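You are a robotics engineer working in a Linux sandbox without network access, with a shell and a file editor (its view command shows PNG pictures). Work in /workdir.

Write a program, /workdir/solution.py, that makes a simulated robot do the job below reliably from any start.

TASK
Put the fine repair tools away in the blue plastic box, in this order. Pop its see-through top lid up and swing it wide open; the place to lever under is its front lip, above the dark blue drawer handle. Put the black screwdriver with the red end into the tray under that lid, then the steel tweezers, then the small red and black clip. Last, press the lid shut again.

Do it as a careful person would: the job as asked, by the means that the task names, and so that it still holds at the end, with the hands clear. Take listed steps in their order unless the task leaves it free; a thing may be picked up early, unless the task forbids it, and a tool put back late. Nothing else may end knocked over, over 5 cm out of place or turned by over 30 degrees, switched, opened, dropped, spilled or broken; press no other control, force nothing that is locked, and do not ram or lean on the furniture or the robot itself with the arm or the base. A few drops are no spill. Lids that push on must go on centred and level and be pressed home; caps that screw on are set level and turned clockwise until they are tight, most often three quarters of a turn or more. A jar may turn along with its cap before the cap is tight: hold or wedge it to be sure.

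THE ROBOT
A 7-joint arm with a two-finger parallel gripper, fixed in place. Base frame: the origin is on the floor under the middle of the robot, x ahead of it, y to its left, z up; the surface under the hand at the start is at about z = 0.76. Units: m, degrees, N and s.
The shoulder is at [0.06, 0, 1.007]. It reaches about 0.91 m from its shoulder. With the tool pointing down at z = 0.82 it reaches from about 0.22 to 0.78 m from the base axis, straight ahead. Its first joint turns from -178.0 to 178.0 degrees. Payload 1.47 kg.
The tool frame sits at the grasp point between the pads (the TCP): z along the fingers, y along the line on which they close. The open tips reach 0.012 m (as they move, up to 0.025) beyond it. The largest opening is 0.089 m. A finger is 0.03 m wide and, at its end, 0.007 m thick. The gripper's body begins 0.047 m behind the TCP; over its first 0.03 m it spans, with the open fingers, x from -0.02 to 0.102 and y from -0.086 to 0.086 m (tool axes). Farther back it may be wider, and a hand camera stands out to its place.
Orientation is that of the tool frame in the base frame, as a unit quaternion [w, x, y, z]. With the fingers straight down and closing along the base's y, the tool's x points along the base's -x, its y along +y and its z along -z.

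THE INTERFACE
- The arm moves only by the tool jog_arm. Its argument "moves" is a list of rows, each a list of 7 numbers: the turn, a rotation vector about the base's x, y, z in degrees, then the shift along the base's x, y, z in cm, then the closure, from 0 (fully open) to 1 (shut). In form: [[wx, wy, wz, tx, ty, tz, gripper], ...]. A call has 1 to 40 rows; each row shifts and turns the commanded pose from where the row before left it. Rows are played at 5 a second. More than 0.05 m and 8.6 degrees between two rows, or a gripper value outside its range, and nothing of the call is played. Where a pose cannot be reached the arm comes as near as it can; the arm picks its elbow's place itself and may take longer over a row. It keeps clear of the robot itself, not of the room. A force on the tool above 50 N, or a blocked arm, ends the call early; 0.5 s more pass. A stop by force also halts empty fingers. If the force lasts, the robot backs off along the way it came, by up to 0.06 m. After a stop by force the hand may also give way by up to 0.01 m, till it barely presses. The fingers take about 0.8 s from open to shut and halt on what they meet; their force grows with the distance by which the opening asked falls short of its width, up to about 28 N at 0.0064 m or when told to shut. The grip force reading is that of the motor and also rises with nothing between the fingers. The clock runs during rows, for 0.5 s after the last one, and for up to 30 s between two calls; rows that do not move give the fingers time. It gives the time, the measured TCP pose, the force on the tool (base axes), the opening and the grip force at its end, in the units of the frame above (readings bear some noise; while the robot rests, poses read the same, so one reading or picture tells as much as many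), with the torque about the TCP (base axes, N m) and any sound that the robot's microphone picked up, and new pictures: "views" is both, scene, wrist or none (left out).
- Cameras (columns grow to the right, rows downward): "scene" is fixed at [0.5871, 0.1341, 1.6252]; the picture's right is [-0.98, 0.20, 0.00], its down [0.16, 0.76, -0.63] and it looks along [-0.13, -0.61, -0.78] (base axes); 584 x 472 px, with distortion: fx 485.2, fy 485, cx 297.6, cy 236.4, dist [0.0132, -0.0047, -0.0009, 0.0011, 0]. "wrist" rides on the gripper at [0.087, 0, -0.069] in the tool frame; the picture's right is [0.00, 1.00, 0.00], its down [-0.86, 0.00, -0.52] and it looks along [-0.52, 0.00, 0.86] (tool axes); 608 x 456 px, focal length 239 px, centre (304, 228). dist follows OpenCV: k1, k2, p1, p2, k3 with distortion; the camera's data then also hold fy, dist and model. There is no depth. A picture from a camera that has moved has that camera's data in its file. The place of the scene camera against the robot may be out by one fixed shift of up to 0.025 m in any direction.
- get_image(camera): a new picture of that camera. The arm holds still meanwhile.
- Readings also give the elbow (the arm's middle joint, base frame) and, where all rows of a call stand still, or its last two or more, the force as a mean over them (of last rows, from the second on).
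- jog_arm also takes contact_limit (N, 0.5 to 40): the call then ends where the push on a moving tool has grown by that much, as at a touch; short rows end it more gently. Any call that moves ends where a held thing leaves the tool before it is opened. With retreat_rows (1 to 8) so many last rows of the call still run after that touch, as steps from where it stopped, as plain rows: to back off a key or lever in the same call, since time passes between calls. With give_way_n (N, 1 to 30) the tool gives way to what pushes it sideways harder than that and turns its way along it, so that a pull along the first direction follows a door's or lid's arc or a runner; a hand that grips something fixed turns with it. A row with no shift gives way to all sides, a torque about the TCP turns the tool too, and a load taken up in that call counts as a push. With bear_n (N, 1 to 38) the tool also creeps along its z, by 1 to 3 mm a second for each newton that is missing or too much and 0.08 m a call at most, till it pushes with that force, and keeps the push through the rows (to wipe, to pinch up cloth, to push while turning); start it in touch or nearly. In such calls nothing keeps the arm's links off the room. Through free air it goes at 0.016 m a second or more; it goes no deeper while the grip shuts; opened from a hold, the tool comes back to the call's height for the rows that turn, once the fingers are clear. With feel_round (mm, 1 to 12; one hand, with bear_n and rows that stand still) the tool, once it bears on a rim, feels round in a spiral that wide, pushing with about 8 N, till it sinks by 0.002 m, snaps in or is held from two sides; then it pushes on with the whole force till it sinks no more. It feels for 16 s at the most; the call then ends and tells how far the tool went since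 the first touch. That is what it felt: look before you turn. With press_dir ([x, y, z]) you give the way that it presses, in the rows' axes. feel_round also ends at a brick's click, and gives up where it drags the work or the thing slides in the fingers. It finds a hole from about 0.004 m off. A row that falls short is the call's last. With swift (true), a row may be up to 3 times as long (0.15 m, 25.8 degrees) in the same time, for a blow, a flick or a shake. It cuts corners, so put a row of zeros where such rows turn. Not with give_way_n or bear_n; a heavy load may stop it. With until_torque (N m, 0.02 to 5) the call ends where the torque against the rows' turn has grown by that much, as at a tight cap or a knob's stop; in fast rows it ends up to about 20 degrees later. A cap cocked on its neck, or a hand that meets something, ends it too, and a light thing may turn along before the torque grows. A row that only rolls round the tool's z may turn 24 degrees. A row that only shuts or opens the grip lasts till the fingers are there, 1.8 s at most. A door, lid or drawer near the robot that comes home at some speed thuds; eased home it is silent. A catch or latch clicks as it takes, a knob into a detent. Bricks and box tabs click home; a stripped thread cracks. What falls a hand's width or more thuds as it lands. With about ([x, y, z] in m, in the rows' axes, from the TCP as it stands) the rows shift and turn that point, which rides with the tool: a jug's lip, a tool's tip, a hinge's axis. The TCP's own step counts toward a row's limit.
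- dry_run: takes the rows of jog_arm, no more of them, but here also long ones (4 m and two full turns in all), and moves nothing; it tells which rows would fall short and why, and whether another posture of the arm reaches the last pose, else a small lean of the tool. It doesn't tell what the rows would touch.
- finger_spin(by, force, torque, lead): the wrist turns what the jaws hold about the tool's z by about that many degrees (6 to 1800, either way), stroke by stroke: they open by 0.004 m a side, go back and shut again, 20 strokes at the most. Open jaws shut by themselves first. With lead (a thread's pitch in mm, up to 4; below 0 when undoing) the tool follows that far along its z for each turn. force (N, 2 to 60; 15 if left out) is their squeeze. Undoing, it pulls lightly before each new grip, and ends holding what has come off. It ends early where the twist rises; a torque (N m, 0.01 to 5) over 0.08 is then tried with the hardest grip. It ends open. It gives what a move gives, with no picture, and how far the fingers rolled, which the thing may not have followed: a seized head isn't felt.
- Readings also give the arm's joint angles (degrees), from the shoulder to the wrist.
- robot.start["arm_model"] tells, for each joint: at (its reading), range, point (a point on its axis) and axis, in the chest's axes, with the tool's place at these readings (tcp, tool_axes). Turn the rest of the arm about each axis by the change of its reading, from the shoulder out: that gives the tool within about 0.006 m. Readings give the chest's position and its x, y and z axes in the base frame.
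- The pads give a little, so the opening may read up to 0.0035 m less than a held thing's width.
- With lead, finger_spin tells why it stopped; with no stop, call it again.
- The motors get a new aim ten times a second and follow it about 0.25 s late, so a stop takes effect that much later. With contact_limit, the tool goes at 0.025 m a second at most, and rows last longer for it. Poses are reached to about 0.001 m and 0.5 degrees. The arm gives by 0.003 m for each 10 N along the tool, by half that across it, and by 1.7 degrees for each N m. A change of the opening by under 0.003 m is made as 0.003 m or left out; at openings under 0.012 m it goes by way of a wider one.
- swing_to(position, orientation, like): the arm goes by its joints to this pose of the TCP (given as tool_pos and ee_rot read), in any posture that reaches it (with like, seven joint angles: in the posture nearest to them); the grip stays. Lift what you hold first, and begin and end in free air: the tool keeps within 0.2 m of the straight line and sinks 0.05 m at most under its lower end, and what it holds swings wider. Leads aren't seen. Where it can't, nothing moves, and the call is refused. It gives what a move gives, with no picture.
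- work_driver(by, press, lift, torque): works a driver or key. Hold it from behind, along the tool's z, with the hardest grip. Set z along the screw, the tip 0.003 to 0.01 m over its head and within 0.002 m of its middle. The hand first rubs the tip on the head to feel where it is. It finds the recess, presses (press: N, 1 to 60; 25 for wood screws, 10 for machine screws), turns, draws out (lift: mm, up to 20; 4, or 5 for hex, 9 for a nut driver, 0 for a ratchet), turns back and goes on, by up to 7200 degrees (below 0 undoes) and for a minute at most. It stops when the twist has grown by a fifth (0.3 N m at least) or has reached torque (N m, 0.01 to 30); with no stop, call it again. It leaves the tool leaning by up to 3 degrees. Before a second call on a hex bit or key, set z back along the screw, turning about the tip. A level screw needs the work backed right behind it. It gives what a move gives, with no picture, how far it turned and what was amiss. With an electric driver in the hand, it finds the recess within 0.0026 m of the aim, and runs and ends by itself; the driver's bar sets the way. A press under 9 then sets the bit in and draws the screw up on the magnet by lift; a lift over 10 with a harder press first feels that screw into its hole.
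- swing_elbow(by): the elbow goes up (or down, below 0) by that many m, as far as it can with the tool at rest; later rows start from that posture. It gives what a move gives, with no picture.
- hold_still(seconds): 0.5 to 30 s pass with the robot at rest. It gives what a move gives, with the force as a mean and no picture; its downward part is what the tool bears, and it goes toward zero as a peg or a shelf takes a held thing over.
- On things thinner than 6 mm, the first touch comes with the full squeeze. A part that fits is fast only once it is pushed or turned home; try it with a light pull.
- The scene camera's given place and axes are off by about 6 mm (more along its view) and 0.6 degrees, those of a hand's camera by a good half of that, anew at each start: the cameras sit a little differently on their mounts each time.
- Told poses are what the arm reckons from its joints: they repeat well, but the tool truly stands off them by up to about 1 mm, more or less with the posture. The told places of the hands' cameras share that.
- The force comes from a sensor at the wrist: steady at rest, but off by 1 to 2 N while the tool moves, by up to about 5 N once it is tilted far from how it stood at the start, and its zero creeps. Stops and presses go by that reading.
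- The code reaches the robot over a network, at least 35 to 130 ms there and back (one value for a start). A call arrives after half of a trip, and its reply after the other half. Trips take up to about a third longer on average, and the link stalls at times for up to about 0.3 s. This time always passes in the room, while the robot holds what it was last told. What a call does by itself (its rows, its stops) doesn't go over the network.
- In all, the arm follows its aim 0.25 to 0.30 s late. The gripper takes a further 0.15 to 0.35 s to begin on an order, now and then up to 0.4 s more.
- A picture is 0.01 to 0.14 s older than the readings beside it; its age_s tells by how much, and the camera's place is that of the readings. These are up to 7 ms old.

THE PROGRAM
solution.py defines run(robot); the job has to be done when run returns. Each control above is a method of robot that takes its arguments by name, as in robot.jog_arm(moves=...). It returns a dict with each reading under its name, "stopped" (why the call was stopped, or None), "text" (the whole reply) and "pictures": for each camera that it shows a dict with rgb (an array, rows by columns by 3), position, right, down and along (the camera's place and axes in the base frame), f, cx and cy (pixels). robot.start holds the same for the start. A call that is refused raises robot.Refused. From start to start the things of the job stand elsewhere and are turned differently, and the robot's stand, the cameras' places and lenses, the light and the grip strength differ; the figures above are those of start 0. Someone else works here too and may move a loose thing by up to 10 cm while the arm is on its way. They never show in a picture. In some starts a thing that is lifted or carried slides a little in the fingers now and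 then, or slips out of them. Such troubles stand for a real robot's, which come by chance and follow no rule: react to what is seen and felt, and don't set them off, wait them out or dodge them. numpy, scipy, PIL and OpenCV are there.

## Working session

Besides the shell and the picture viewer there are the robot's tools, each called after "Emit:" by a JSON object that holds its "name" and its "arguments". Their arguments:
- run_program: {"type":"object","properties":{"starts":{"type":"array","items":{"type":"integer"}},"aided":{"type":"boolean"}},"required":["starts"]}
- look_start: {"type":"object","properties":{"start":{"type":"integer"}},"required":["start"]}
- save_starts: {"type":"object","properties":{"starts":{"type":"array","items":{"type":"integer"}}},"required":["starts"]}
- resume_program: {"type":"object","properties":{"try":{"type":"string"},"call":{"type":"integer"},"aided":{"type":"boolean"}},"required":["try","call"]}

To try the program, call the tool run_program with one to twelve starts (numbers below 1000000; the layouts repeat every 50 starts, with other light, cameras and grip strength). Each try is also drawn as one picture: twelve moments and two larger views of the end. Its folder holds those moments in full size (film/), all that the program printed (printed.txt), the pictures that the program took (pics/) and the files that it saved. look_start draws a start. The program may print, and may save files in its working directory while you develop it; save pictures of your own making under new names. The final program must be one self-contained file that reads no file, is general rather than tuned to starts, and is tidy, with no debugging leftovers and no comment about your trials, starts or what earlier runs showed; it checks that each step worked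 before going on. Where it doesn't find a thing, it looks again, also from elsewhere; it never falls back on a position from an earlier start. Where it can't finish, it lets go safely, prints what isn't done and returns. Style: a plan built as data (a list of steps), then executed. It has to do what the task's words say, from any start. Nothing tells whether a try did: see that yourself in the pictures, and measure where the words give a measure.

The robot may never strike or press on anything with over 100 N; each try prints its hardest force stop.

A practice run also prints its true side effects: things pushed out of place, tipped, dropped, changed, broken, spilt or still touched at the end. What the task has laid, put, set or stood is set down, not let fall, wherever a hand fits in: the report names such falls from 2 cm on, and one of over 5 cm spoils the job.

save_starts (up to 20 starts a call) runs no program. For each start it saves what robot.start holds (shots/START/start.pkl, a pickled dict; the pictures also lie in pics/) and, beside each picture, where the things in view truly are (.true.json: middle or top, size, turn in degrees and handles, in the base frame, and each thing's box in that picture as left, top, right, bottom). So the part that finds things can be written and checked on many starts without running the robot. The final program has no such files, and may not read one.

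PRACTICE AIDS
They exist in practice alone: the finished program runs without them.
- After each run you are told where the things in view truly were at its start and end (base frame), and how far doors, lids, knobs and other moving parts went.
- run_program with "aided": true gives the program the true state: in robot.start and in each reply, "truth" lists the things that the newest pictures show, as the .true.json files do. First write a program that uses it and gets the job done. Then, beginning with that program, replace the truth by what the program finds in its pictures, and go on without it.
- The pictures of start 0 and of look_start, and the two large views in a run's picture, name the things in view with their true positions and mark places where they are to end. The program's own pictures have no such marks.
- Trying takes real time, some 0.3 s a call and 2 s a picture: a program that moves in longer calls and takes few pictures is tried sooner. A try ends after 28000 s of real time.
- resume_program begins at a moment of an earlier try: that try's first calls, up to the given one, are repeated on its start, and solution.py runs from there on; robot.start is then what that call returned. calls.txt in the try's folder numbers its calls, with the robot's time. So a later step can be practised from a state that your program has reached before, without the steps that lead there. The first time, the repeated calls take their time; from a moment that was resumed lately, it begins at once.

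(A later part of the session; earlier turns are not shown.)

View /workdir/v/scene0.png

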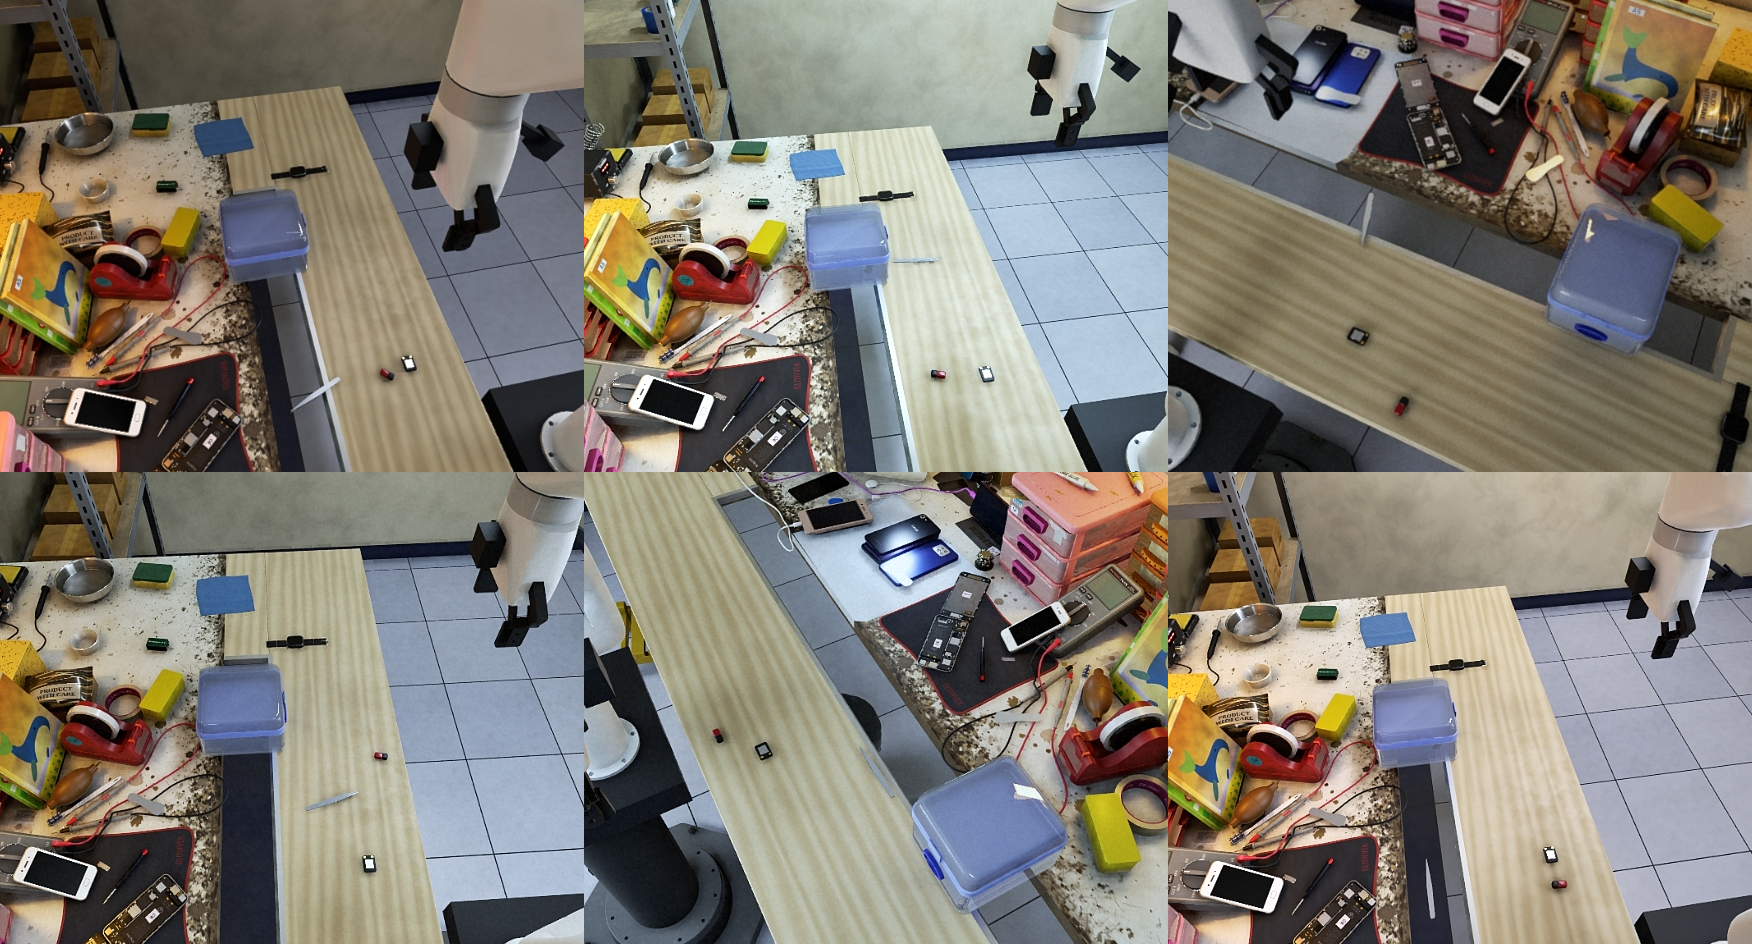

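View /workdir/v/wrist0.png

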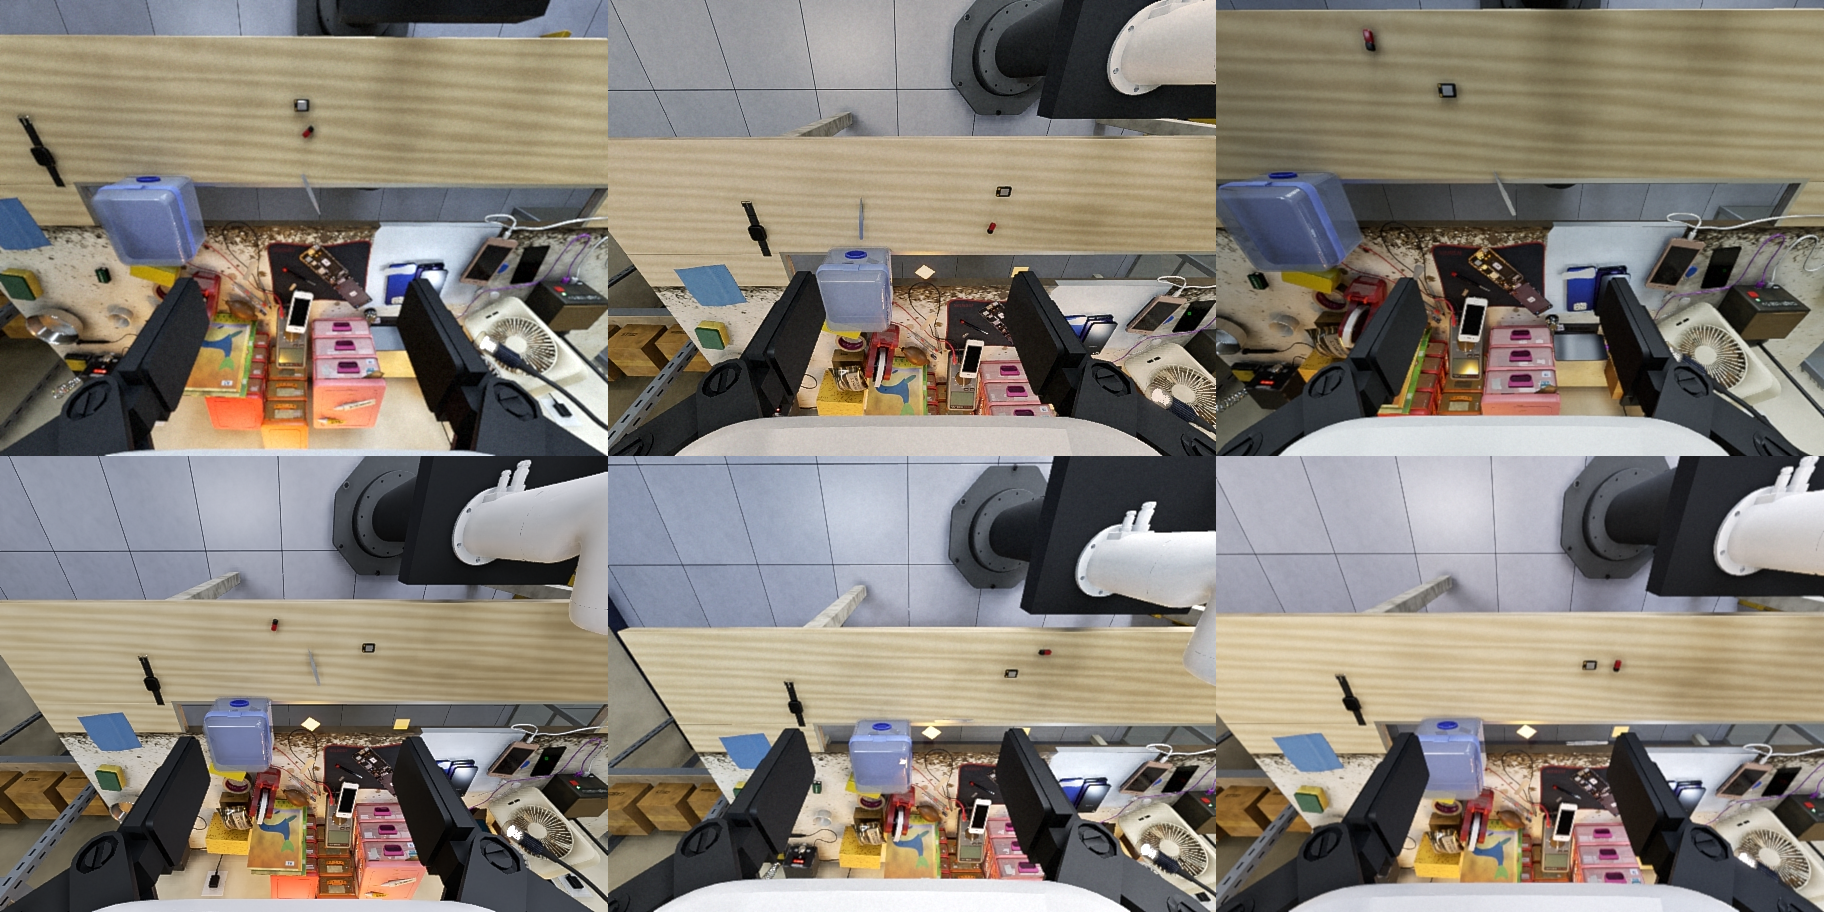

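```bash
cd /workdir; python3 -c "
import json,pickle,numpy as np
from scipy.spatial.transform import Rotation as Ro
np.set_printoptions(precision=3,suppress=True,linewidth=200)
seen=set()
for s in range(40):
    d=pickle.load(open(f'shots/{s}/start.pkl','rb'))
    q=d['ee_rot']; R=Ro.from_quat([q[1],q[2],q[3],q[0]]).as_matrix()
    w=d['pictures']['wrist']; sc=d['pictures']['scene']
    print(s,np.array(q),R.T@(w['position']-d['tool_pos']),R.T@w['along'],R.T@w['right'],w['f'],w['rgb'].shape,w.get('dist'),'|',sc['position'],sc['along'],sc['f'],sc['rgb'].shape, np.array(d['joint angles']))
for s in (25,26,2):
    for c in ('scene','wrist'):
        for x in json.load(open(f'shots/{s}/pics/000_{c}.true.json'))['things']:
            if x['name'] not in seen: print(s,x); seen.add(x['name'])
"

```

```text
0 [ 0.    -0.001  1.     0.001] [ 0.086  0.001 -0.068] [-0.517 -0.002  0.856] [-0.001  1.     0.002] 239.0 (456, 608, 3) None | [0.587 0.134 1.625] [-0.126 -0.613 -0.78 ] 485.2 (472, 584, 3) [-36.9 -17.6   2.   93.3   0.7 104.4 145.2]
1 [0. 0. 1. 0.] [ 0.086  0.    -0.069] [-0.517 -0.002  0.856] [0.001 1.    0.002] 239.0 (456, 608, 3) None | [0.557 0.243 1.537] [-0.117 -0.732 -0.671] 481.3 (472, 584, 3) [-69.7  -9.9  -1.3  95.2  -0.2  94.6 109. ]
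2 [ 0.     0.     1.    -0.001] [ 0.087  0.001 -0.069] [-0.516  0.     0.856] [-0.     1.    -0.001] 239.0 (456, 608, 3) None | [ 0.057 -0.5    1.648] [ 0.469  0.213 -0.857] 619.0 (472, 584, 3) [-83.7 -40.7  40.9 106.9  26.1 104.5 136.7]
3 [0. 0. 1. 0.] [ 0.086  0.    -0.069] [-0.518 -0.001  0.856] [-0.003  1.    -0.   ] 239.0 (456, 608, 3) None | [0.442 0.106 1.679] [-0.038 -0.579 -0.815] 519.9 (472, 584, 3) [-71.9 -12.3  -1.1  85.4  -0.3 106.9 106.9]
4 [ 0.     0.001  1.    -0.001] [ 0.086 -0.    -0.069] [-0.516 -0.001  0.856] [0.001 1.    0.002] 239.0 (456, 608, 3) None | [ 0.188 -0.774  1.658] [ 0.283  0.521 -0.805] 640.9 (472, 584, 3) [-83.2 -10.   -0.2  87.9   0.  102.   96.6]
5 [0. 0. 1. 0.] [ 0.086 -0.001 -0.069] [-0.518 -0.001  0.856] [0.001 1.    0.002] 239.0 (456, 608, 3) None | [0.513 0.154 1.614] [-0.101 -0.66  -0.744] 490.9 (472, 584, 3) [-76.5 -10.5  -0.2  97.   -0.1  93.5 103.2]
6 [0.001 0.001 1.    0.   ] [ 0.087  0.    -0.069] [-0.516  0.001  0.857] [ 0.001  1.    -0.001] 239.0 (456, 608, 3) None | [ 0.109 -0.605  1.594] [ 0.494  0.409 -0.767] 640.9 (472, 584, 3) [-87.5 -45.6  42.6 106.3  30.6 107.9 135.6]
7 [0. 0. 1. 0.] [ 0.087 -0.    -0.068] [-0.516  0.001  0.856] [-0.002  1.    -0.002] 239.0 (456, 608, 3) None | [0.612 0.232 1.628] [-0.206 -0.634 -0.745] 503.1 (472, 584, 3) [-88.  -13.    0.   92.8   0.  100.1  92. ]
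8 [0. 0. 1. 0.] [ 0.088 -0.    -0.069] [-0.517 -0.001  0.856] [-0.001  1.     0.001] 239.0 (456, 608, 3) None | [ 0.006 -0.413  1.677] [ 0.508  0.042 -0.86 ] 524.2 (472, 584, 3) [-32.3  -8.2  -5.   81.7  -0.7 106.6 142.6]
9 [-0.002 -0.002  1.     0.   ] [ 0.087 -0.001 -0.069] [-0.518 -0.001  0.855] [-0.001  1.     0.   ] 239.0 (456, 608, 3) None | [0.57  0.078 1.652] [-0.156 -0.576 -0.802] 492.3 (472, 584, 3) [-73.9  -3.5  -0.6  87.9  -0.2  95.7 105.3]
10 [0.    0.001 1.    0.   ] [ 0.086  0.    -0.069] [-0.518  0.002  0.855] [ 0.001  1.    -0.001] 239.0 (456, 608, 3) None | [ 0.106 -0.64   1.61 ] [ 0.453  0.394 -0.8  ] 589.4 (472, 584, 3) [  74.2  -42.6  -41.9  110.5  -27.6  102.3 -145.6]
11 [0.001 0.001 1.    0.   ] [ 0.087  0.001 -0.069] [-0.517 -0.     0.856] [0.001 1.    0.001] 239.0 (456, 608, 3) None | [-0.077 -0.68   1.403] [ 0.685  0.493 -0.536] 574.4 (472, 584, 3) [-89.7 -49.2  42.6  93.8  36.7 120.7 142.3]
12 [0.001 0.001 1.    0.001] [ 0.087 -0.001 -0.069] [-0.518  0.002  0.855] [ 0.002  1.    -0.001] 239.0 (456, 608, 3) None | [0.566 0.167 1.615] [-0.153 -0.628 -0.763] 483.6 (472, 584, 3) [-69.2 -16.8  -0.4  98.3   0.1  98.6 110.5]
13 [0.    0.001 1.    0.   ] [ 0.086  0.    -0.069] [-0.517  0.001  0.856] [ 0.001  1.    -0.001] 239.0 (456, 608, 3) None | [0.538 0.478 1.78 ] [-0.054 -0.729 -0.682] 640.9 (472, 584, 3) [-61.9 -16.6   0.4  98.    0.1  98.6 118.6]
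14 [0.    0.001 1.    0.   ] [ 0.087 -0.001 -0.068] [-0.517 -0.002  0.856] [0.    1.    0.002] 239.0 (456, 608, 3) None | [-0.05  -0.894  1.601] [ 0.579  0.471 -0.665] 640.9 (472, 584, 3) [-94.1  -5.    0.   93.5   0.   91.5  86.1]
15 [0. 0. 1. 0.] [ 0.086 -0.001 -0.069] [-0.517 -0.001  0.856] [-0.002  1.    -0.001] 239.0 (456, 608, 3) None | [ 0.418 -1.03   1.408] [ 0.101  0.828 -0.551] 622.0 (472, 584, 3) [-70.2 -11.8  -0.1  84.9   0.  106.9 109.7]
16 [0.    0.    1.    0.001] [ 0.086  0.001 -0.069] [-0.517 -0.     0.856] [-0.001  1.    -0.   ] 239.0 (456, 608, 3) None | [ 0.156 -0.816  1.649] [ 0.282  0.53  -0.799] 640.9 (472, 584, 3) [-89.9 -12.6  -0.8  88.6  -0.2 104.1  89.3]
17 [-0.002  0.002  1.    -0.001] [ 0.086 -0.    -0.069] [-0.517  0.001  0.856] [ 0.     1.    -0.001] 239.0 (456, 608, 3) None | [0.554 0.071 1.652] [-0.157 -0.569 -0.807] 488.3 (472, 584, 3) [-62.9 -14.   -0.9  87.1  -0.5 106.9 116.3]
18 [0. 0. 1. 0.] [ 0.088  0.    -0.068] [-0.518 -0.     0.855] [-0.001  1.    -0.   ] 239.0 (456, 608, 3) None | [-0.143 -0.548  1.433] [ 0.797  0.316 -0.515] 640.9 (472, 584, 3) [-66.   -1.8  -3.2  79.6  -0.1 102.1 110.7]
19 [0. 0. 1. 0.] [ 0.086  0.    -0.069] [-0.517 -0.002  0.856] [-0.001  1.     0.001] 239.0 (456, 608, 3) None | [-0.134 -0.775  1.528] [ 0.622  0.46  -0.633] 629.4 (472, 584, 3) [-84.  -10.9   0.1  85.1   0.  105.8  96.1]
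20 [0. 0. 1. 0.] [ 0.086  0.    -0.069] [-0.515  0.     0.857] [-0.002  1.    -0.001] 239.0 (456, 608, 3) None | [ 0.226 -1.033  1.485] [ 0.242  0.715 -0.656] 543.2 (472, 584, 3) [-76.    3.2   0.2  83.8   0.   93.  104.3]
21 [-0.001  0.     1.     0.001] [ 0.086 -0.    -0.069] [-0.518 -0.001  0.856] [-0.001  1.     0.001] 239.0 (456, 608, 3) None | [0.486 0.288 1.45 ] [ 0.016 -0.82  -0.573] 489.6 (472, 584, 3) [-32.  -16.2  -8.   87.5  -2.3 108.7 139.6]
22 [0. 0. 1. 0.] [ 0.086 -0.    -0.069] [-0.517  0.001  0.856] [-0.     1.    -0.001] 239.0 (456, 608, 3) None | [-0.086 -0.663  1.495] [ 0.634  0.363 -0.682] 485.2 (472, 584, 3) [-28.6 -15.6 -11.4  85.5  -3.2 109.8 139.4]
23 [0. 0. 1. 0.] [ 0.086 -0.    -0.068] [-0.518  0.001  0.856] [-0.001  1.    -0.001] 239.0 (456, 608, 3) None | [0.663 0.739 2.196] [-0.131 -0.644 -0.754] 640.9 (472, 584, 3) [-77.7  -2.1   0.1  84.1   0.   98.  102.5]
24 [ 0.     0.001  1.    -0.001] [ 0.087  0.    -0.069] [-0.517  0.001  0.856] [ 0.002  1.    -0.001] 239.0 (456, 608, 3) None | [0.602 0.336 1.567] [-0.114 -0.759 -0.64 ] 534.4 (472, 584, 3) [  79.2  -45.5  -41.3  107.6  -29.6  107.5 -142.1]
25 [-0.001 -0.001  1.    -0.001] [ 0.087  0.001 -0.068] [-0.518  0.001  0.856] [ 0.     1.    -0.001] 239.0 (456, 608, 3) None | [-0.097 -0.511  1.504] [ 0.767  0.222 -0.602] 640.9 (472, 584, 3) [-38.   -9.7   0.9  95.3   0.   94.4 142.7]
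26 [0. 0. 1. 0.] [ 0.086 -0.001 -0.068] [-0.516 -0.001  0.856] [-0.     1.     0.001] 239.0 (456, 608, 3) None | [0.643 0.162 1.607] [-0.188 -0.622 -0.76 ] 469.8 (472, 584, 3) [-57.3  -0.3  -0.6  86.4   0.   93.8 122.1]
27 [0. 0. 1. 0.] [ 0.087 -0.001 -0.069] [-0.518  0.001  0.856] [ 0.     1.    -0.001] 239.0 (456, 608, 3) None | [-0.087 -0.619  1.527] [ 0.69   0.377 -0.619] 640.9 (472, 584, 3) [-58.2 -17.    0.7  99.4   0.2  97.7 122.5]
28 [-0.002  0.     1.     0.   ] [ 0.086 -0.001 -0.069] [-0.518 -0.     0.855] [0.001 1.    0.001] 239.0 (456, 608, 3) None | [ 0.017 -0.697  1.439] [ 0.643  0.486 -0.592] 587.1 (472, 584, 3) [-94.5 -43.4  51.1 101.3  33.8 106.5 138.2]
29 [0. 0. 1. 0.] [ 0.087  0.001 -0.069] [-0.516  0.001  0.856] [ 0.001  1.    -0.001] 239.0 (456, 608, 3) None | [ 0.081 -0.381  1.637] [ 0.51   0.174 -0.842] 546.9 (472, 584, 3) [-99.5 -45.3  43.3  88.6  35.3 122.3 134.8]
30 [ 0.     0.     1.    -0.001] [ 0.086  0.    -0.068] [-0.516  0.001  0.856] [-0.001  1.    -0.001] 239.0 (456, 608, 3) None | [ 0.517 -1.096  1.455] [-0.072  0.801 -0.595] 614.9 (472, 584, 3) [-69.4 -14.7  -0.4 103.1  -0.1  91.5 110.3]
31 [0. 0. 1. 0.] [ 0.086 -0.    -0.069] [-0.517  0.     0.856] [-0.001  1.    -0.001] 239.0 (456, 608, 3) None | [-0.155 -0.424  1.433] [ 0.805  0.067 -0.59 ] 489.0 (472, 584, 3) [-32.2 -21.7 -12.1 103.8  -4.5  97.5 135.9]
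32 [ 0.     0.     1.    -0.001] [ 0.088 -0.    -0.069] [-0.517  0.     0.856] [0.002 1.    0.001] 239.0 (456, 608, 3) None | [0.606 0.467 1.835] [-0.154 -0.68  -0.717] 640.9 (472, 584, 3) [-78.7  -9.7  -0.4  80.   -0.1 109.6 100.8]
33 [ 0.     0.     1.    -0.001] [ 0.086 -0.    -0.069] [-0.517 -0.001  0.856] [-0.     1.     0.001] 239.0 (456, 608, 3) None | [-0.279 -0.898  1.643] [ 0.668  0.47  -0.577] 640.9 (472, 584, 3) [-120.6  -41.7   50.2   84.4   35.9  119.7  121. ]
34 [ 0.002 -0.002  1.     0.   ] [ 0.086  0.    -0.069] [-0.516 -0.001  0.856] [0.    1.    0.001] 239.0 (456, 608, 3) None | [0.68  0.142 1.626] [-0.213 -0.587 -0.781] 480.2 (472, 584, 3) [-65.   -3.4  -1.4  83.5   0.1  99.7 113.5]
35 [ 0.     0.001  1.    -0.001] [ 0.086 -0.    -0.069] [-0.517  0.001  0.856] [-0.     1.    -0.002] 239.0 (456, 608, 3) None | [ 0.261 -1.027  1.472] [ 0.272  0.756 -0.596] 640.9 (472, 584, 3) [-73.4  -3.8  -1.7  85.3  -0.1  98.4 105. ]
36 [0.    0.001 1.    0.   ] [ 0.087  0.001 -0.069] [-0.517  0.002  0.856] [ 0.002  1.    -0.001] 239.0 (456, 608, 3) None | [0.399 0.301 1.599] [ 0.001 -0.719 -0.695] 525.1 (472, 584, 3) [-87.3  -7.9   0.1  89.3   0.   98.6  92.9]
37 [ 0.001 -0.001  1.     0.   ] [ 0.086  0.001 -0.068] [-0.517  0.001  0.856] [-0.001  1.    -0.002] 239.0 (456, 608, 3) None | [0.568 0.314 1.922] [-0.021 -0.606 -0.795] 640.9 (472, 584, 3) [-31.5 -20.6 -12.1 100.1  -4.2  99.9 136.3]
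38 [0. 0. 1. 0.] [ 0.087  0.001 -0.069] [-0.517  0.001  0.856] [0.001 1.    0.   ] 239.0 (456, 608, 3) None | [ 0.028 -0.535  1.628] [ 0.556  0.25  -0.793] 640.9 (472, 584, 3) [-47.8 -11.1  22.9  90.5   4.3  99.7 155.5]
39 [ 0.    -0.001  1.     0.   ] [ 0.088 -0.001 -0.069] [-0.517  0.002  0.856] [-0.002  1.    -0.003] 239.0 (456, 608, 3) None | [ 0.364 -1.087  1.591] [-0.023  0.701 -0.713] 609.4 (472, 584, 3) [-92.  -10.4  -0.5  86.8  -0.1 103.6  87.4]
25 {'name': 'organiser lid', 'centre': [0.524, -0.47, 0.871], 'handles': [[0.435, -0.47, 0.842]], 'moves': 'turns', 'axis': [0.0, 1.0, 0.0], 'pivot': [0.612, -0.47, 0.848], 'now': -0.0, 'shut_open': [0.0, 95.0], 'box': [330, 301, 456, 420]}
25 {'name': 'precision screwdriver', 'centre': [0.737, -0.155, 0.767], 'size': [0.112, 0.01, 0.009], 'yaw': 55.0, 'tilt': 0, 'foot_top_z': [0.763, 0.772], 'box': [222, 256, 259, 289]}
25 {'name': 'organiser top tray', 'top': [0.525, -0.47, 0.829], 'size': [0.12, 0.14], 'yaw': -92.0}
25 {'name': 'steel tweezers', 'centre': [0.502, -0.181, 0.76], 'size': [0.11, 0.01, 0.004], 'yaw': 95.0, 'tilt': 2, 'foot_top_z': [0.757, 0.764], 'box': [168, 364, 236, 377]}
25 {'name': 'red clip', 'centre': [0.447, -0.295, 0.765], 'size': [0.027, 0.012, 0.01], 'yaw': 83.0, 'tilt': 0, 'foot_top_z': [0.76, 0.77], 'box': [250, 407, 269, 421]}
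25 {'name': 'tweezer leg', 'centre': [0.502, -0.178, 0.764], 'moves': 'turns', 'axis': [-1.0, -0.09, 0.0], 'pivot': [0.505, -0.214, 0.762], 'now': -0.0, 'shut_open': [0.0, 4.0], 'box': [168, 362, 237, 377]}
25 {'name': 'loose phone speaker', 'centre': [0.3, -0.15, 0.762], 'size': [0.03, 0.022, 0.005], 'yaw': -90.0, 'tilt': 0, 'foot_top_z': [0.76, 0.765], 'box': [105, 466, 132, 479]}
25 {'name': 'sim tray', 'centre': [0.479, -0.44, 0.772], 'size': [0.029, 0.018, 0.003], 'yaw': -117.0, 'tilt': 0, 'foot_top_z': [0.77, 0.773], 'box': [353, 412, 374, 425]}
25 {'name': 'blue organiser box', 'centre': [0.525, -0.47, 0.804], 'size': [0.154, 0.174, 0.088], 'yaw': -90.0, 'tilt': 0, 'foot_top_z': [0.76, 0.848], 'box': [328, 312, 456, 461]}
26 {'name': 'organiser drawer', 'centre': [0.52, -0.52, 0.784], 'handles': [[0.435, -0.52, 0.808]], 'moves': 'slides', 'axis': [-1.0, 0.0, 0.0], 'now': 0.0, 'shut_open': [0.0, 0.117], 'box': [233, 251, 306, 281]}
```

```bash
cd /workdir; python3 -c "
from PIL import Image
a=Image.open('shots/2/pics/000_scene.png').crop((360,180,540,370)).resize((900,950),Image.LANCZOS)
b=Image.open('shots/4/pics/000_scene.png').crop((310,260,500,450)).resize((950,950),Image.LANCZOS)
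o=Image.new('RGB',(1850,950));o.paste(a,(0,0));o.paste(b,(900,0));o.save('v/a.png')
"
```

```text
(no output)
```

View /workdir/v/a.png

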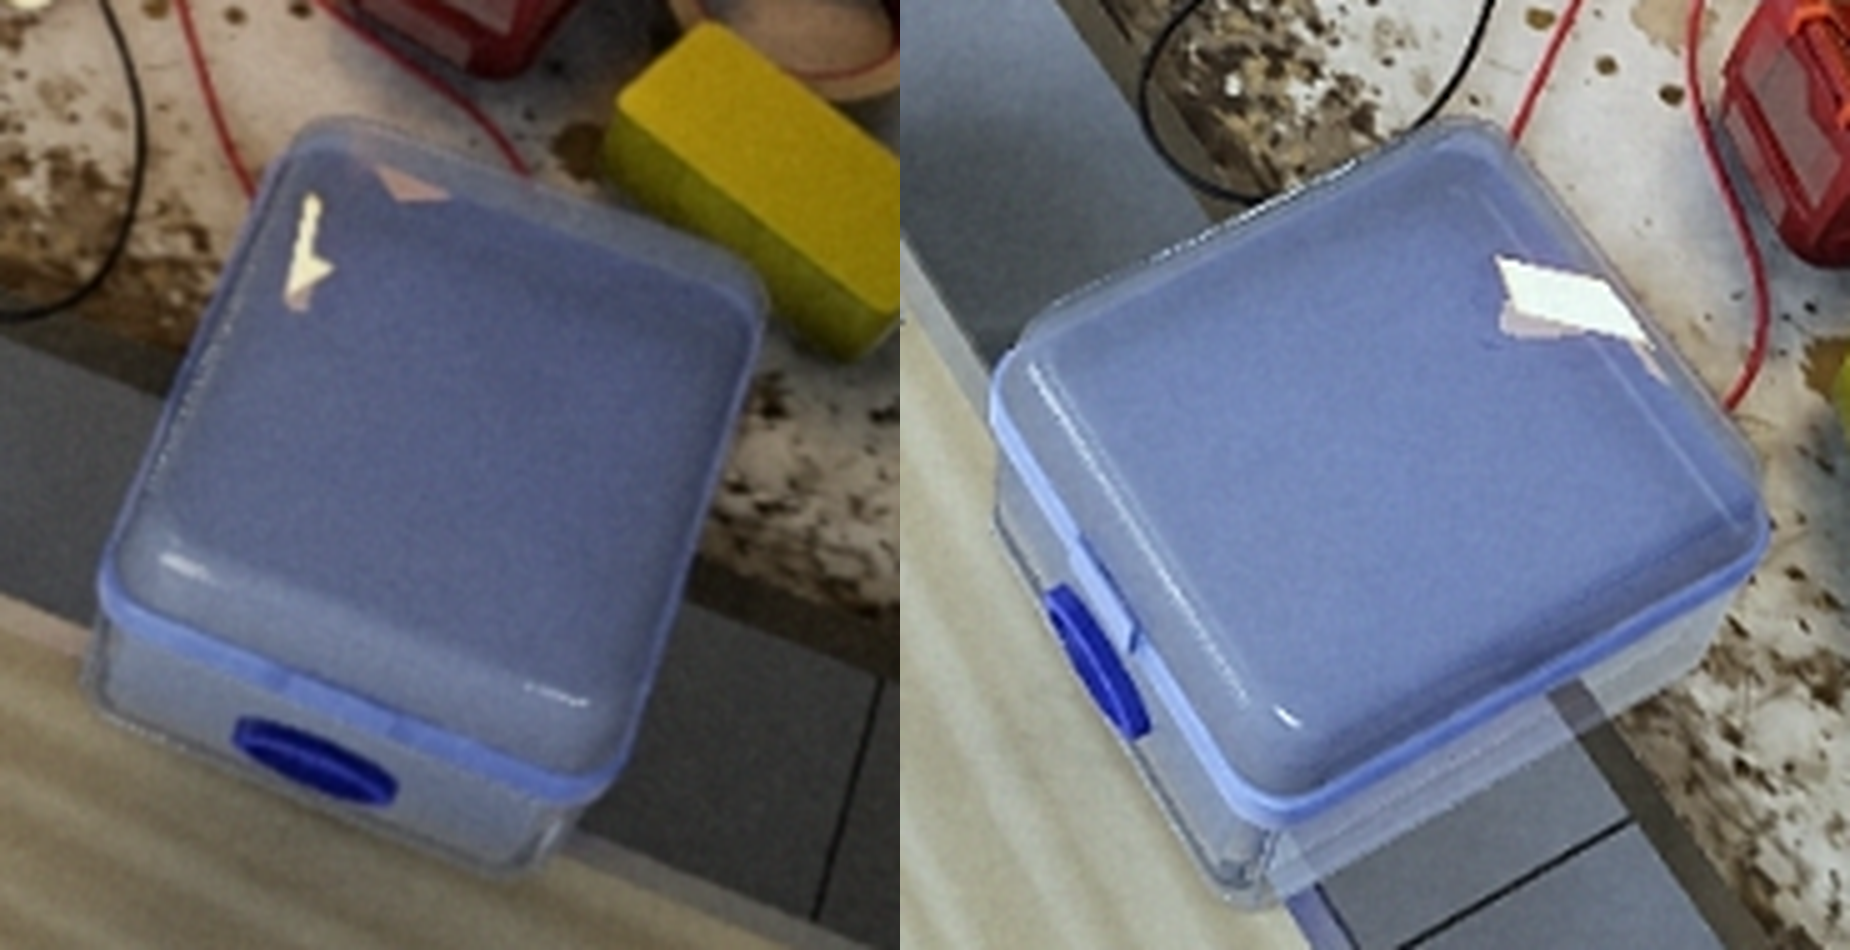

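```bash
cd /workdir; mkdir -p dev; cat > dev/lib.py <<'EOF'
import numpy as np, cv2, pickle
from scipy.spatial.transform import Rotation as Rot
np.set_printoptions(precision=4, suppress=True, linewidth=200)
DOWN = np.diag([-1.0, 1.0, -1.0])
def rz(a): return Rot.from_euler('z', a, degrees=True).as_matrix()
def ry(a): return Rot.from_euler('y', a, degrees=True).as_matrix()
def rx(a): return Rot.from_euler('x', a, degrees=True).as_matrix()
def ori(yaw=0, pitch=0, roll=0):
    "pitch>0: fingers point forward (+x)"
    return rz(yaw) @ ry(-pitch) @ DOWN @ rz(roll)
def q2R(q): return Rot.from_quat([q[1], q[2], q[3], q[0]]).as_matrix()
def R2q(R):
    q = Rot.from_matrix(R).as_quat(); return [float(q[3]), float(q[0]), float(q[1]), float(q[2])]
class Arm:
    def __init__(s, robot):
        s.r = robot; s.last = robot.start; s.g = 0.0; s.n = 0; s.truth = {}
        s.note(robot.start)
    def note(s, o):
        s.last = o
        t = o.get('truth')
        if t:
            for x in (t['things'] if isinstance(t, dict) and 'things' in t else t):
                s.truth[x['name']] = x
        return o
    @property
    def p(s): return np.array(s.last['tool_pos'])
    @property
    def R(s): return q2R(s.last['ee_rot'])
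    def rows(s, p0, R0, p, R, g, step=0.04, turn=7.0):
        w = Rot.from_matrix(R @ R0.T).as_rotvec(degrees=True); d = np.asarray(p) - p0
        n = max(1, int(np.ceil(max(np.linalg.norm(d) / step, np.linalg.norm(w) / turn))))
        return [[*map(float, w / n), *map(float, d * 100 / n), float(g)]] * n
    def go(s, p=None, R=None, g=None, step=0.04, turn=7.0, rest=0, **kw):
        p = s.p if p is None else p; R = s.R if R is None else R
        if g is not None: s.g = g
        rows = s.rows(s.p, s.R, p, R, s.g, step, turn) + [[0,0,0,0,0,0,float(s.g)]]*rest
        while rows:
            k = dict(kw)
            if len(rows) > 40: k.pop('views', None)
            o = s.note(s.r.jog_arm(moves=rows[:40], **k)); rows = rows[40:]
            if o['stopped']: break
        return o
    def grip(s, g, **kw):
        s.g = g
        return s.note(s.r.jog_arm(moves=[[0,0,0,0,0,0,float(g)]], **kw))
    def show(s, tag=''):
        o = s.last
        print(tag, 't', o['clock'], 'p', s.p, 'z', s.R[:,2], 'F', o['ft_force'], 'M', o['moment'], 'w', o['grip_width'], o['grip_force'], 'j', o['joint angles'], 'stop', o['stopped'], o.get('sound',''))
    def pic(s, cam='wrist'):
        o = s.r.get_image(camera=cam)
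        t = o.get('truth')
        if t:
            for x in (t['things'] if isinstance(t, dict) and 'things' in t else t): s.truth[x['name']] = x
        return o['pictures'][cam]
def look_pose(cam, target, up=(-1,0,0)):
    "tool pose that puts the wrist camera at cam, looking at target; picture's up is near up"
    a = np.asarray(target, float) - cam; a /= np.linalg.norm(a)
    r = np.cross(a, up); r /= np.linalg.norm(r); d = np.cross(a, r)
    C = np.array([[0,1,0],[-0.856,0,-0.517],[-0.517,0,0.856]]).T
    C = Rot.from_matrix(C).as_matrix()
    R = np.stack([r, d, a], 1) @ C.T
    return np.asarray(cam) - R @ np.array([0.087,0,-0.069]), R
EOF
cat > dev/e1.py <<'EOF'
def run(robot):
    a = Arm(robot)
    print(robot.start.get('truth'))
    o=a.go([0.40,-0.52,1.05], ori(), views='both'); a.show(); print(o['text']); print(o.keys())
    a.go([0.47,-0.52,0.93], ori(), views='both'); a.show()
    a.go([0.40,-0.52,0.90], ori(0,30), views='both'); a.show()
    a.go([0.39,-0.52,0.84], ori(0,45), views='both'); a.show()
    a.go([0.39,-0.52,0.83], ori(0,45), g=1, views='both',rest=4); a.show()
    a.go([0.39,-0.52,0.83], ori(0,70), g=0, views='both',rest=4); a.show()
    a.go([0.39,-0.52,0.95], ori(0,30)); a.show()
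    a.go([0.40,-0.40,0.95], ori(-90,30)); a.show()
    a.go([0.44,-0.385,0.83], ori(-90,30), views='both'); a.show()
    a.go([0.44,-0.385,0.83], ori(-90,55), views='both'); a.show()
    a.go([0.40,-0.35,0.98], ori(-45,0)); a.show()
    a.go([0.70,-0.205,0.95], ori(0,0), views='both'); a.show()
    a.go([0.737,-0.205,0.84], ori(0,0), views='both'); a.show()
    a.go([0.737,-0.205,0.84], ori(55,0), views='both'); a.show()
    a.go([0.487,-0.177,0.87], ori(24,0), views='both'); a.show()
    a.go([0.487,-0.177,0.81], ori(24,0), views='both'); a.show()
    a.go([0.348,-0.187,0.87], ori(0,0), views='both'); a.show()
    a.go([0.348,-0.187,0.81], ori(-44,0), views='both'); a.show()
    print(robot.dry_run(moves=[[0,0,0,60,0,0,0]])['text'])
EOF
cat dev/lib.py dev/e1.py > solution.py
```

```text
(no output)
```

Emit:
{"name": "run_program", "arguments": {"starts": [0], "aided": true}}

```text
start 0: the program ran to its end; ended at 38 s after 19 calls; force stops 0; side effects: none; picture: runs/003_start0/film.png
truly, at the start (base frame, m): organiser lid middle [0.524, -0.52, 0.871], turned to -0.0 degrees (shut 0.0, open 95.0); precision screwdriver middle [0.737, -0.205, 0.767], turned 55.0 degrees; organiser top tray top [0.525, -0.52, 0.829], turned -92.0 degrees; steel tweezers middle [0.487, -0.177, 0.76], turned 24.0 degrees; red clip middle [0.348, -0.187, 0.765], turned -44.0 degrees
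truly, at the end (base frame, m): organiser lid middle [0.524, -0.52, 0.871], turned to -0.0 degrees (shut 0.0, open 95.0); precision screwdriver middle [0.737, -0.205, 0.767], turned 55.0 degrees; steel tweezers middle [0.487, -0.177, 0.76], turned 24.0 degrees; red clip middle [0.348, -0.187, 0.765], turned -44.0 degrees; loose phone speaker middle [0.3, -0.2, 0.762], turned -90.0 degrees; tweezer leg middle [0.49, -0.176, 0.764], turned to -0.0 degrees (shut 0.0, open 4.0); battery connector middle [0.684, -0.164, 0.768], turned to -0.0 degrees (shut 0.0, open 70.0); fitted phone battery middle [0.687, -0.126, 0.766], turned -47.0 degrees; open phone middle [0.693, -0.136, 0.766], turned -47.0 degrees; black test lead middle [0.684, -0.335, 0.765]; organiser drawer middle [0.52, -0.52, 0.784], slid to 0.0 (shut 0.0, open 0.117); blue organiser box middle [0.525, -0.52, 0.804], turned -90.0 degrees; work mat middle [0.734, -0.151, 0.761], turned -90.0 degrees; short pry tool middle [0.717, -0.347, 0.764], turned -29.0 degrees; red test lead middle [0.712, -0.414, 0.764]; connector cover plate middle [0.779, -0.227, 0.763], turned -122.0 degrees
truly, parts that move: organiser lid turns from 0 (shut) to 95 (open) degrees: -0 at the start, -0 to -0 on the way, -0 at the end; organiser drawer slides from 0 (shut) to 117 (open) mm: 0 at the start, 0 to 0 on the way, 0 at the end; inner buckle strap turns from 0 (shut) to 80 (open) degrees: 0 at the start, 0 to 0 on the way, 0 at the end; inner tail strap turns from 0 (shut) to 80 (open) degrees: 0 at the start, 0 to 0 on the way, 0 at the end; outer tail strap turns from 0 (shut) to 80 (open) degrees: -0 at the start, -0 to -0 on the way, -0 at the end; outer buckle strap turns from 0 (shut) to 80 (open) degrees: -0 at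 the start, -0 to -0 on the way, -0 at the end; yellow box lid turns from 0 (shut) to 110 (open) degrees: -0 at the start, -0 to -0 on the way, -0 at the end; tweezer leg turns from 0 (shut) to 4 (open) degrees: -0 at the start, -0 to -0 on the way, -0 at the end
, 32.0, 9.3, 105.9, 61.5, 42.6, 63.5] stop None 
 t 13.9 p [ 0.3906 -0.5197  0.8305] z [ 0.9356  0.0016 -0.3532] F [0.5, 0.4, 2.5] M [-0.04, 0.17, -0.15] w 0.0888 0.1 j [-90.7, 39.9, 18.3, 105.7, 80.6, 56.2, 39.9] stop None 
 t 16.0 p [ 0.3896 -0.5193  0.9494] z [ 0.5091 -0.0019 -0.8607] F [0.0, 0.1, 0.0] M [-0.02, -0.01, -0.04] w 0.0888 0.1 j [-69.5, 20.2, 4.4, 100.0, 34.1, 51.4, 94.8] stop None 
 t 20.5 p [ 0.4005 -0.4023  0.9497] z [ 0.0176 -0.5009 -0.8653] F [-0.6, 0.5, -0.5] M [-0.12, -0.09, 0.05] w 0.0888 0.2 j [31.2, 94.3, -110.1, 123.2, 84.7, 79.2, 175.9] stop None 
 t 21.3 p [ 0.4014 -0.4022  0.9447] z [ 0.0179 -0.4958 -0.8683] F [-0.1, 0.0, -0.2] M [-0.06, -0.03, 0.03] w 0.0888 0.0 j [28.4, 101.8, -113.5, 123.2, 89.9, 86.3, 175.6] stop None 
 t 22.4 p [ 0.4018 -0.4017  0.9437] z [ 0.0188 -0.5035 -0.8638] F [0.0, 0.0, -0.1] M [-0.05, -0.01, 0.0] w 0.0888 0.0 j [28.8, 102.2, -113.3, 123.6, 90.1, 85.8, 175.6] stop None 
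 t 24.7 p [ 0.4002 -0.3494  0.9795] z [ 0.0004  0.0063 -1.    ] F [-0.2, 0.0, -0.1] M [0.0, -0.03, -0.01] w 0.0888 0.1 j [19.5, 75.0, -112.2, 104.9, 69.0, 107.0, 133.0] stop None 
 t 27.2 p [ 0.6995 -0.206   0.9502] z [ 0.002 -0.006 -1.   ] F [0.4, -0.4, -0.2] M [0.03, 0.06, 0.02] w 0.0888 0.1 j [10.8, 74.6, -98.4, 49.7, 83.1, 105.9, 139.4] stop None 
 t 28.6 p [ 0.7371 -0.2039  0.839 ] z [-0.002 -0.    -1.   ] F [0.2, -0.3, 0.2] M [0.05, 0.02, 0.0] w 0.0888 0.1 j [5.5, 82.5, -90.1, 40.9, 85.1, 95.8, 144.2] stop None 
 t 31.0 p [ 0.7372 -0.2056  0.8408] z [-0.0019  0.0035 -1.    ] F [0.2, 0.0, -0.2] M [-0.01, 0.03, 0.0] w 0.0888 0.0 j [4.6, 82.4, -90.3, 39.7, 85.5, 96.2, 89.4] stop None 
 t 33.2 p [ 0.4869 -0.1776  0.8694] z [-0.0004  0.002  -1.    ] F [0.2, 0.0, 0.1] M [0.01, 0.05, 0.0] w 0.0888 0.1 j [49.7, 85.6, -104.2, 120.1, 78.9, 100.1, 84.1] stop None 
 t 34.4 p [ 0.4875 -0.1764  0.8099] z [-0.0028  0.0035 -1.    ] F [0.3, -0.1, 0.1] M [0.02, 0.05, 0.01] w 0.0888 0.1 j [50.9, 89.3, -97.2, 122.5, 85.4, 95.9, 84.0] stop None 
 t 35.9 p [ 0.3475 -0.1872  0.8703] z [ 0.002 -0.006 -1.   ] F [0.4, 0.1, -0.2] M [-0.03, 0.08, 0.0] w 0.0888 0.1 j [57.1, 89.5, -110.1, 143.6, 73.4, 101.0, 92.3] stop None 
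 t 38.0 p [ 0.3479 -0.187   0.8103] z [-0.0033 -0.003  -1.    ] F [-0.1, -0.1, 0.0] M [0.01, -0.01, 0.0] w 0.0888 0.1 j [58.4, 95.6, -100.4, 146.4, 84.3, 100.3, 135.7] stop None 
would fall short: row 1 (row 1: joint 7 at its end (1 is at the shoulder); short by 0.266 m and 0.0 degrees; no clear posture reaches the last pose from here)
```

```bash
cd /workdir; ls -R runs/003_start0; cat runs/003_start0/printed.txt | head -60; cat runs/003_start0/calls.txt | cut -c1-200
```

```text
runs/003_start0:
calls.txt
film
film.png
pics
printed.txt
solution.py

runs/003_start0/film:
00_0s.png
01_5s.png
02_8s.png
03_12s.png
04_14s.png
05_21s.png
06_22s.png
07_29s.png
08_31s.png
09_34s.png
10_36s.png
11_38s.png

runs/003_start0/pics:
000_scene.json
000_scene.png
000_wrist.json
000_wrist.png
001_scene.json
001_scene.png
001_wrist.json
001_wrist.png
002_scene.json
002_scene.png
002_wrist.json
002_wrist.png
003_scene.json
003_scene.png
003_wrist.json
003_wrist.png
004_scene.json
004_scene.png
004_wrist.json
004_wrist.png
005_scene.json
005_scene.png
005_wrist.json
005_wrist.png
006_scene.json
006_scene.png
006_wrist.json
006_wrist.png
010_scene.json
010_scene.png
010_wrist.json
010_wrist.png
011_scene.json
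011_scene.png
011_wrist.json
011_wrist.png
013_scene.json
013_scene.png
013_wrist.json
013_wrist.png
014_scene.json
014_scene.png
014_wrist.json
014_wrist.png
015_scene.json
015_scene.png
015_wrist.json
015_wrist.png
016_scene.json
016_scene.png
016_wrist.json
016_wrist.png
017_scene.json
017_scene.png
017_wrist.json
017_wrist.png
018_scene.json
018_scene.png
018_wrist.json
018_wrist.png
019_scene.json
019_scene.png
019_wrist.json
019_wrist.png
[{'name': 'organiser lid', 'centre': [0.524, -0.52, 0.871], 'handles': [[0.435, -0.52, 0.842]], 'moves': 'turns', 'axis': [0.0, 1.0, 0.0], 'pivot': [0.612, -0.52, 0.848], 'now': -0.0, 'shut_open': [0.0, 95.0]}, {'name': 'precision screwdriver', 'centre': [0.737, -0.205, 0.767], 'size': [0.112, 0.01, 0.009], 'yaw': 55.0, 'tilt': 0, 'foot_top_z': [0.763, 0.772]}, {'name': 'organiser top tray', 'top': [0.525, -0.52, 0.829], 'size': [0.12, 0.14], 'yaw': -92.0}, {'name': 'steel tweezers', 'centre': [0.487, -0.177, 0.76], 'size': [0.11, 0.01, 0.004], 'yaw': 24.0, 'tilt': 2, 'foot_top_z': [0.757, 0.764]}, {'name': 'red clip', 'centre': [0.348, -0.187, 0.765], 'size': [0.027, 0.012, 0.01], 'yaw': -44.0, 'tilt': 0, 'foot_top_z': [0.76, 0.77]}]
 t 3.5 p [ 0.4007 -0.5196  1.0513] z [-0.     0.002 -1.   ] F [0.1, -0.3, 0.2] M [0.03, 0.02, 0.0] w 0.0888 0.0 j [-50.1, 33.0, -11.3, 58.1, 6.2, 89.5, 120.2] stop None 
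clock: 3.5
tool_pos: [0.4007, -0.5196, 1.0513]
ee_rot: [0.0, -0.001, 1.0, 0.001]
ft_force: [0.1, -0.3, 0.2]
moment: [0.03, 0.02, 0.0]
grip_width: 0.0888
grip_force: 0.0
joint angles: [-50.1, 33.0, -11.3, 58.1, 6.2, 89.5, 120.2]
elbow: [0.182, -0.1622, 1.2251]
joints allow a turn about the tool's z of: [60.0, -310.0]
chest position: [-0.0001, -0.0001, 1.007]
chest axes: [[1.0, 0.0, 0.0], [0.0, 1.0, 0.0], [0.0, 0.0, 1.0]]
dict_keys(['stopped', 'text', 'clock', 'tool_pos', 'ee_rot', 'ft_force', 'moment', 'grip_width', 'grip_force', 'joint angles', 'elbow', "joints allow a turn about the tool's z of", 'chest position', 'chest axes', 'truth', 'pictures'])
 t 5.1 p [ 0.4703 -0.5194  0.9302] z [-0.     0.002 -1.   ] F [0.1, 0.2, -0.2] M [-0.05, 0.06, -0.03] w 0.0888 0.1 j [-46.9, 42.3, -8.3, 62.7, 5.8, 75.5, 125.4] stop None 
 t 7.7 p [ 0.4    -0.5198  0.898 ] z [ 0.4969 -0.0084 -0.8678] F [0.0, 0.0, 0.0] M [-0.01, -0.02, -0.03] w 0.0888 0.0 j [-65.2, 24.7, 1.5, 101.7, 37.3, 45.6, 91.9] stop None 
 t 9.1 p [ 0.3899 -0.5208  0.841 ] z [ 0.7119  0.0008 -0.7023] F [-0.2, 0.1, 0.1] M [-0.03, -0.04, -0.06] w 0.0888 0.0 j [-76.4, 30.8, 9.4, 106.0, 61.2, 43.2, 64.3] stop None 
 t 11.6 p [ 0.3885 -0.5207  0.8298] z [ 0.7075  0.0008 -0.7068] F [-0.1, 0.0, 0.0] M [-0.02, -0.05, -0.05] w 0.0 20.0 j [-76.2, 32.0, 9.3, 105.9, 61.5, 42.6, 63.5] stop None 
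 t 13.9 p [ 0.3906 -0.5197  0.8305] z [ 0.9356  0.0016 -0.3532] F [0.5, 0.4, 2.5] M [-0.04, 0.17, -0.15] w 0.0888 0.1 j [-90.7, 39.9, 18.3, 105.7, 80.6, 56.2, 39.9] stop None 
 t 16.0 p [ 0.3896 -0.5193  0.9494] z [ 0.5091 -0.0019 -0.8607] F [0.0, 0.1, 0.0] M [-0.02, -0.01, -0.04] w 0.0888 0.1 j [-69.5, 20.2, 4.4, 100.0, 34.1, 51.4, 94.8] stop None 
 t 20.5 p [ 0.4005 -0.4023  0.9497] z [ 0.0176 -0.5009 -0.8653] F [-0.6, 0.5, -0.5] M [-0.12, -0.09, 0.05] w 0.0888 0.2 j [31.2, 94.3, -110.1, 123.2, 84.7, 79.2, 175.9] stop None 
 t 21.3 p [ 0.4014 -0.4022  0.9447] z [ 0.0179 -0.4958 -0.8683] F [-0.1, 0.0, -0.2] M [-0.06, -0.03, 0.03] w 0.0888 0.0 j [28.4, 101.8, -113.5, 123.2, 89.9, 86.3, 175.6] stop None 
 t 22.4 p [ 0.4018 -0.4017  0.9437] z [ 0.0188 -0.5035 -0.8638] F [0.0, 0.0, -0.1] M [-0.05, -0.01, 0.0] w 0.0888 0.0 j [28.8, 102.2, -113.3, 123.6, 90.1, 85.8, 175.6] stop None 
 t 24.7 p [ 0.4002 -0.3494  0.9795] z [ 0.0004  0.0063 -1.    ] F [-0.2, 0.0, -0.1] M [0.0, -0.03, -0.01] w 0.0888 0.1 j [19.5, 75.0, -112.2, 104.9, 69.0, 107.0, 133.0] stop None 
 t 27.2 p [ 0.6995 -0.206   0.9502] z [ 0.002 -0.006 -1.   ] F [0.4, -0.4, -0.2] M [0.03, 0.06, 0.02] w 0.0888 0.1 j [10.8, 74.6, -98.4, 49.7, 83.1, 105.9, 139.4] stop None 
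 t 28.6 p [ 0.7371 -0.2039  0.839 ] z [-0.002 -0.    -1.   ] F [0.2, -0.3, 0.2] M [0.05, 0.02, 0.0] w 0.0888 0.1 j [5.5, 82.5, -90.1, 40.9, 85.1, 95.8, 144.2] stop None 
 t 31.0 p [ 0.7372 -0.2056  0.8408] z [-0.0019  0.0035 -1.    ] F [0.2, 0.0, -0.2] M [-0.01, 0.03, 0.0] w 0.0888 0.0 j [4.6, 82.4, -90.3, 39.7, 85.5, 96.2, 89.4] stop None 
 t 33.2 p [ 0.4869 -0.1776  0.8694] z [-0.0004  0.002  -1.    ] F [0.2, 0.0, 0.1] M [0.01, 0.05, 0.0] w 0.0888 0.1 j [49.7, 85.6, -104.2, 120.1, 78.9, 100.1, 84.1] stop None 
 t 34.4 p [ 0.4875 -0.1764  0.8099] z [-0.0028  0.0035 -1.    ] F [0.3, -0.1, 0.1] M [0.02, 0.05, 0.01] w 0.0888 0.1 j [50.9, 89.3, -97.2, 122.5, 85.4, 95.9, 84.0] stop None 
 t 35.9 p [ 0.3475 -0.1872  0.8703] z [ 0.002 -0.006 -1.   ] F [0.4, 0.1, -0.2] M [-0.03, 0.08, 0.0] w 0.0888 0.1 j [57.1, 89.5, -110.1, 143.6, 73.4, 101.0, 92.3] stop None 
 t 38.0 p [ 0.3479 -0.187   0.8103] z [-0.0033 -0.003  -1.    ] F [-0.1, -0.1, 0.0] M [0.01, -0.01, 0.0] w 0.0888 0.1 j [58.4, 95.6, -100.4, 146.4, 84.3, 100.3, 135.7] stop None 
would fall short: row 1 (row 1: joint 7 at its end (1 is at the shoulder); short by 0.266 m and 0.0 degrees; no clear posture reaches the last pose from here)
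1 3.5 s jog_arm
2 5.1 s jog_arm
3 7.7 s jog_arm
4 9.1 s jog_arm
5 11.6 s jog_arm
6 13.9 s jog_arm
7 16.0 s jog_arm
8 20.5 s jog_arm
9 21.3 s jog_arm
10 22.4 s jog_arm
11 24.7 s jog_arm
12 27.2 s jog_arm
13 28.6 s jog_arm
14 31.0 s jog_arm
15 33.2 s jog_arm
16 34.4 s jog_arm
17 35.9 s jog_arm
18 38.0 s jog_arm
19 38.1 s dry_run
```

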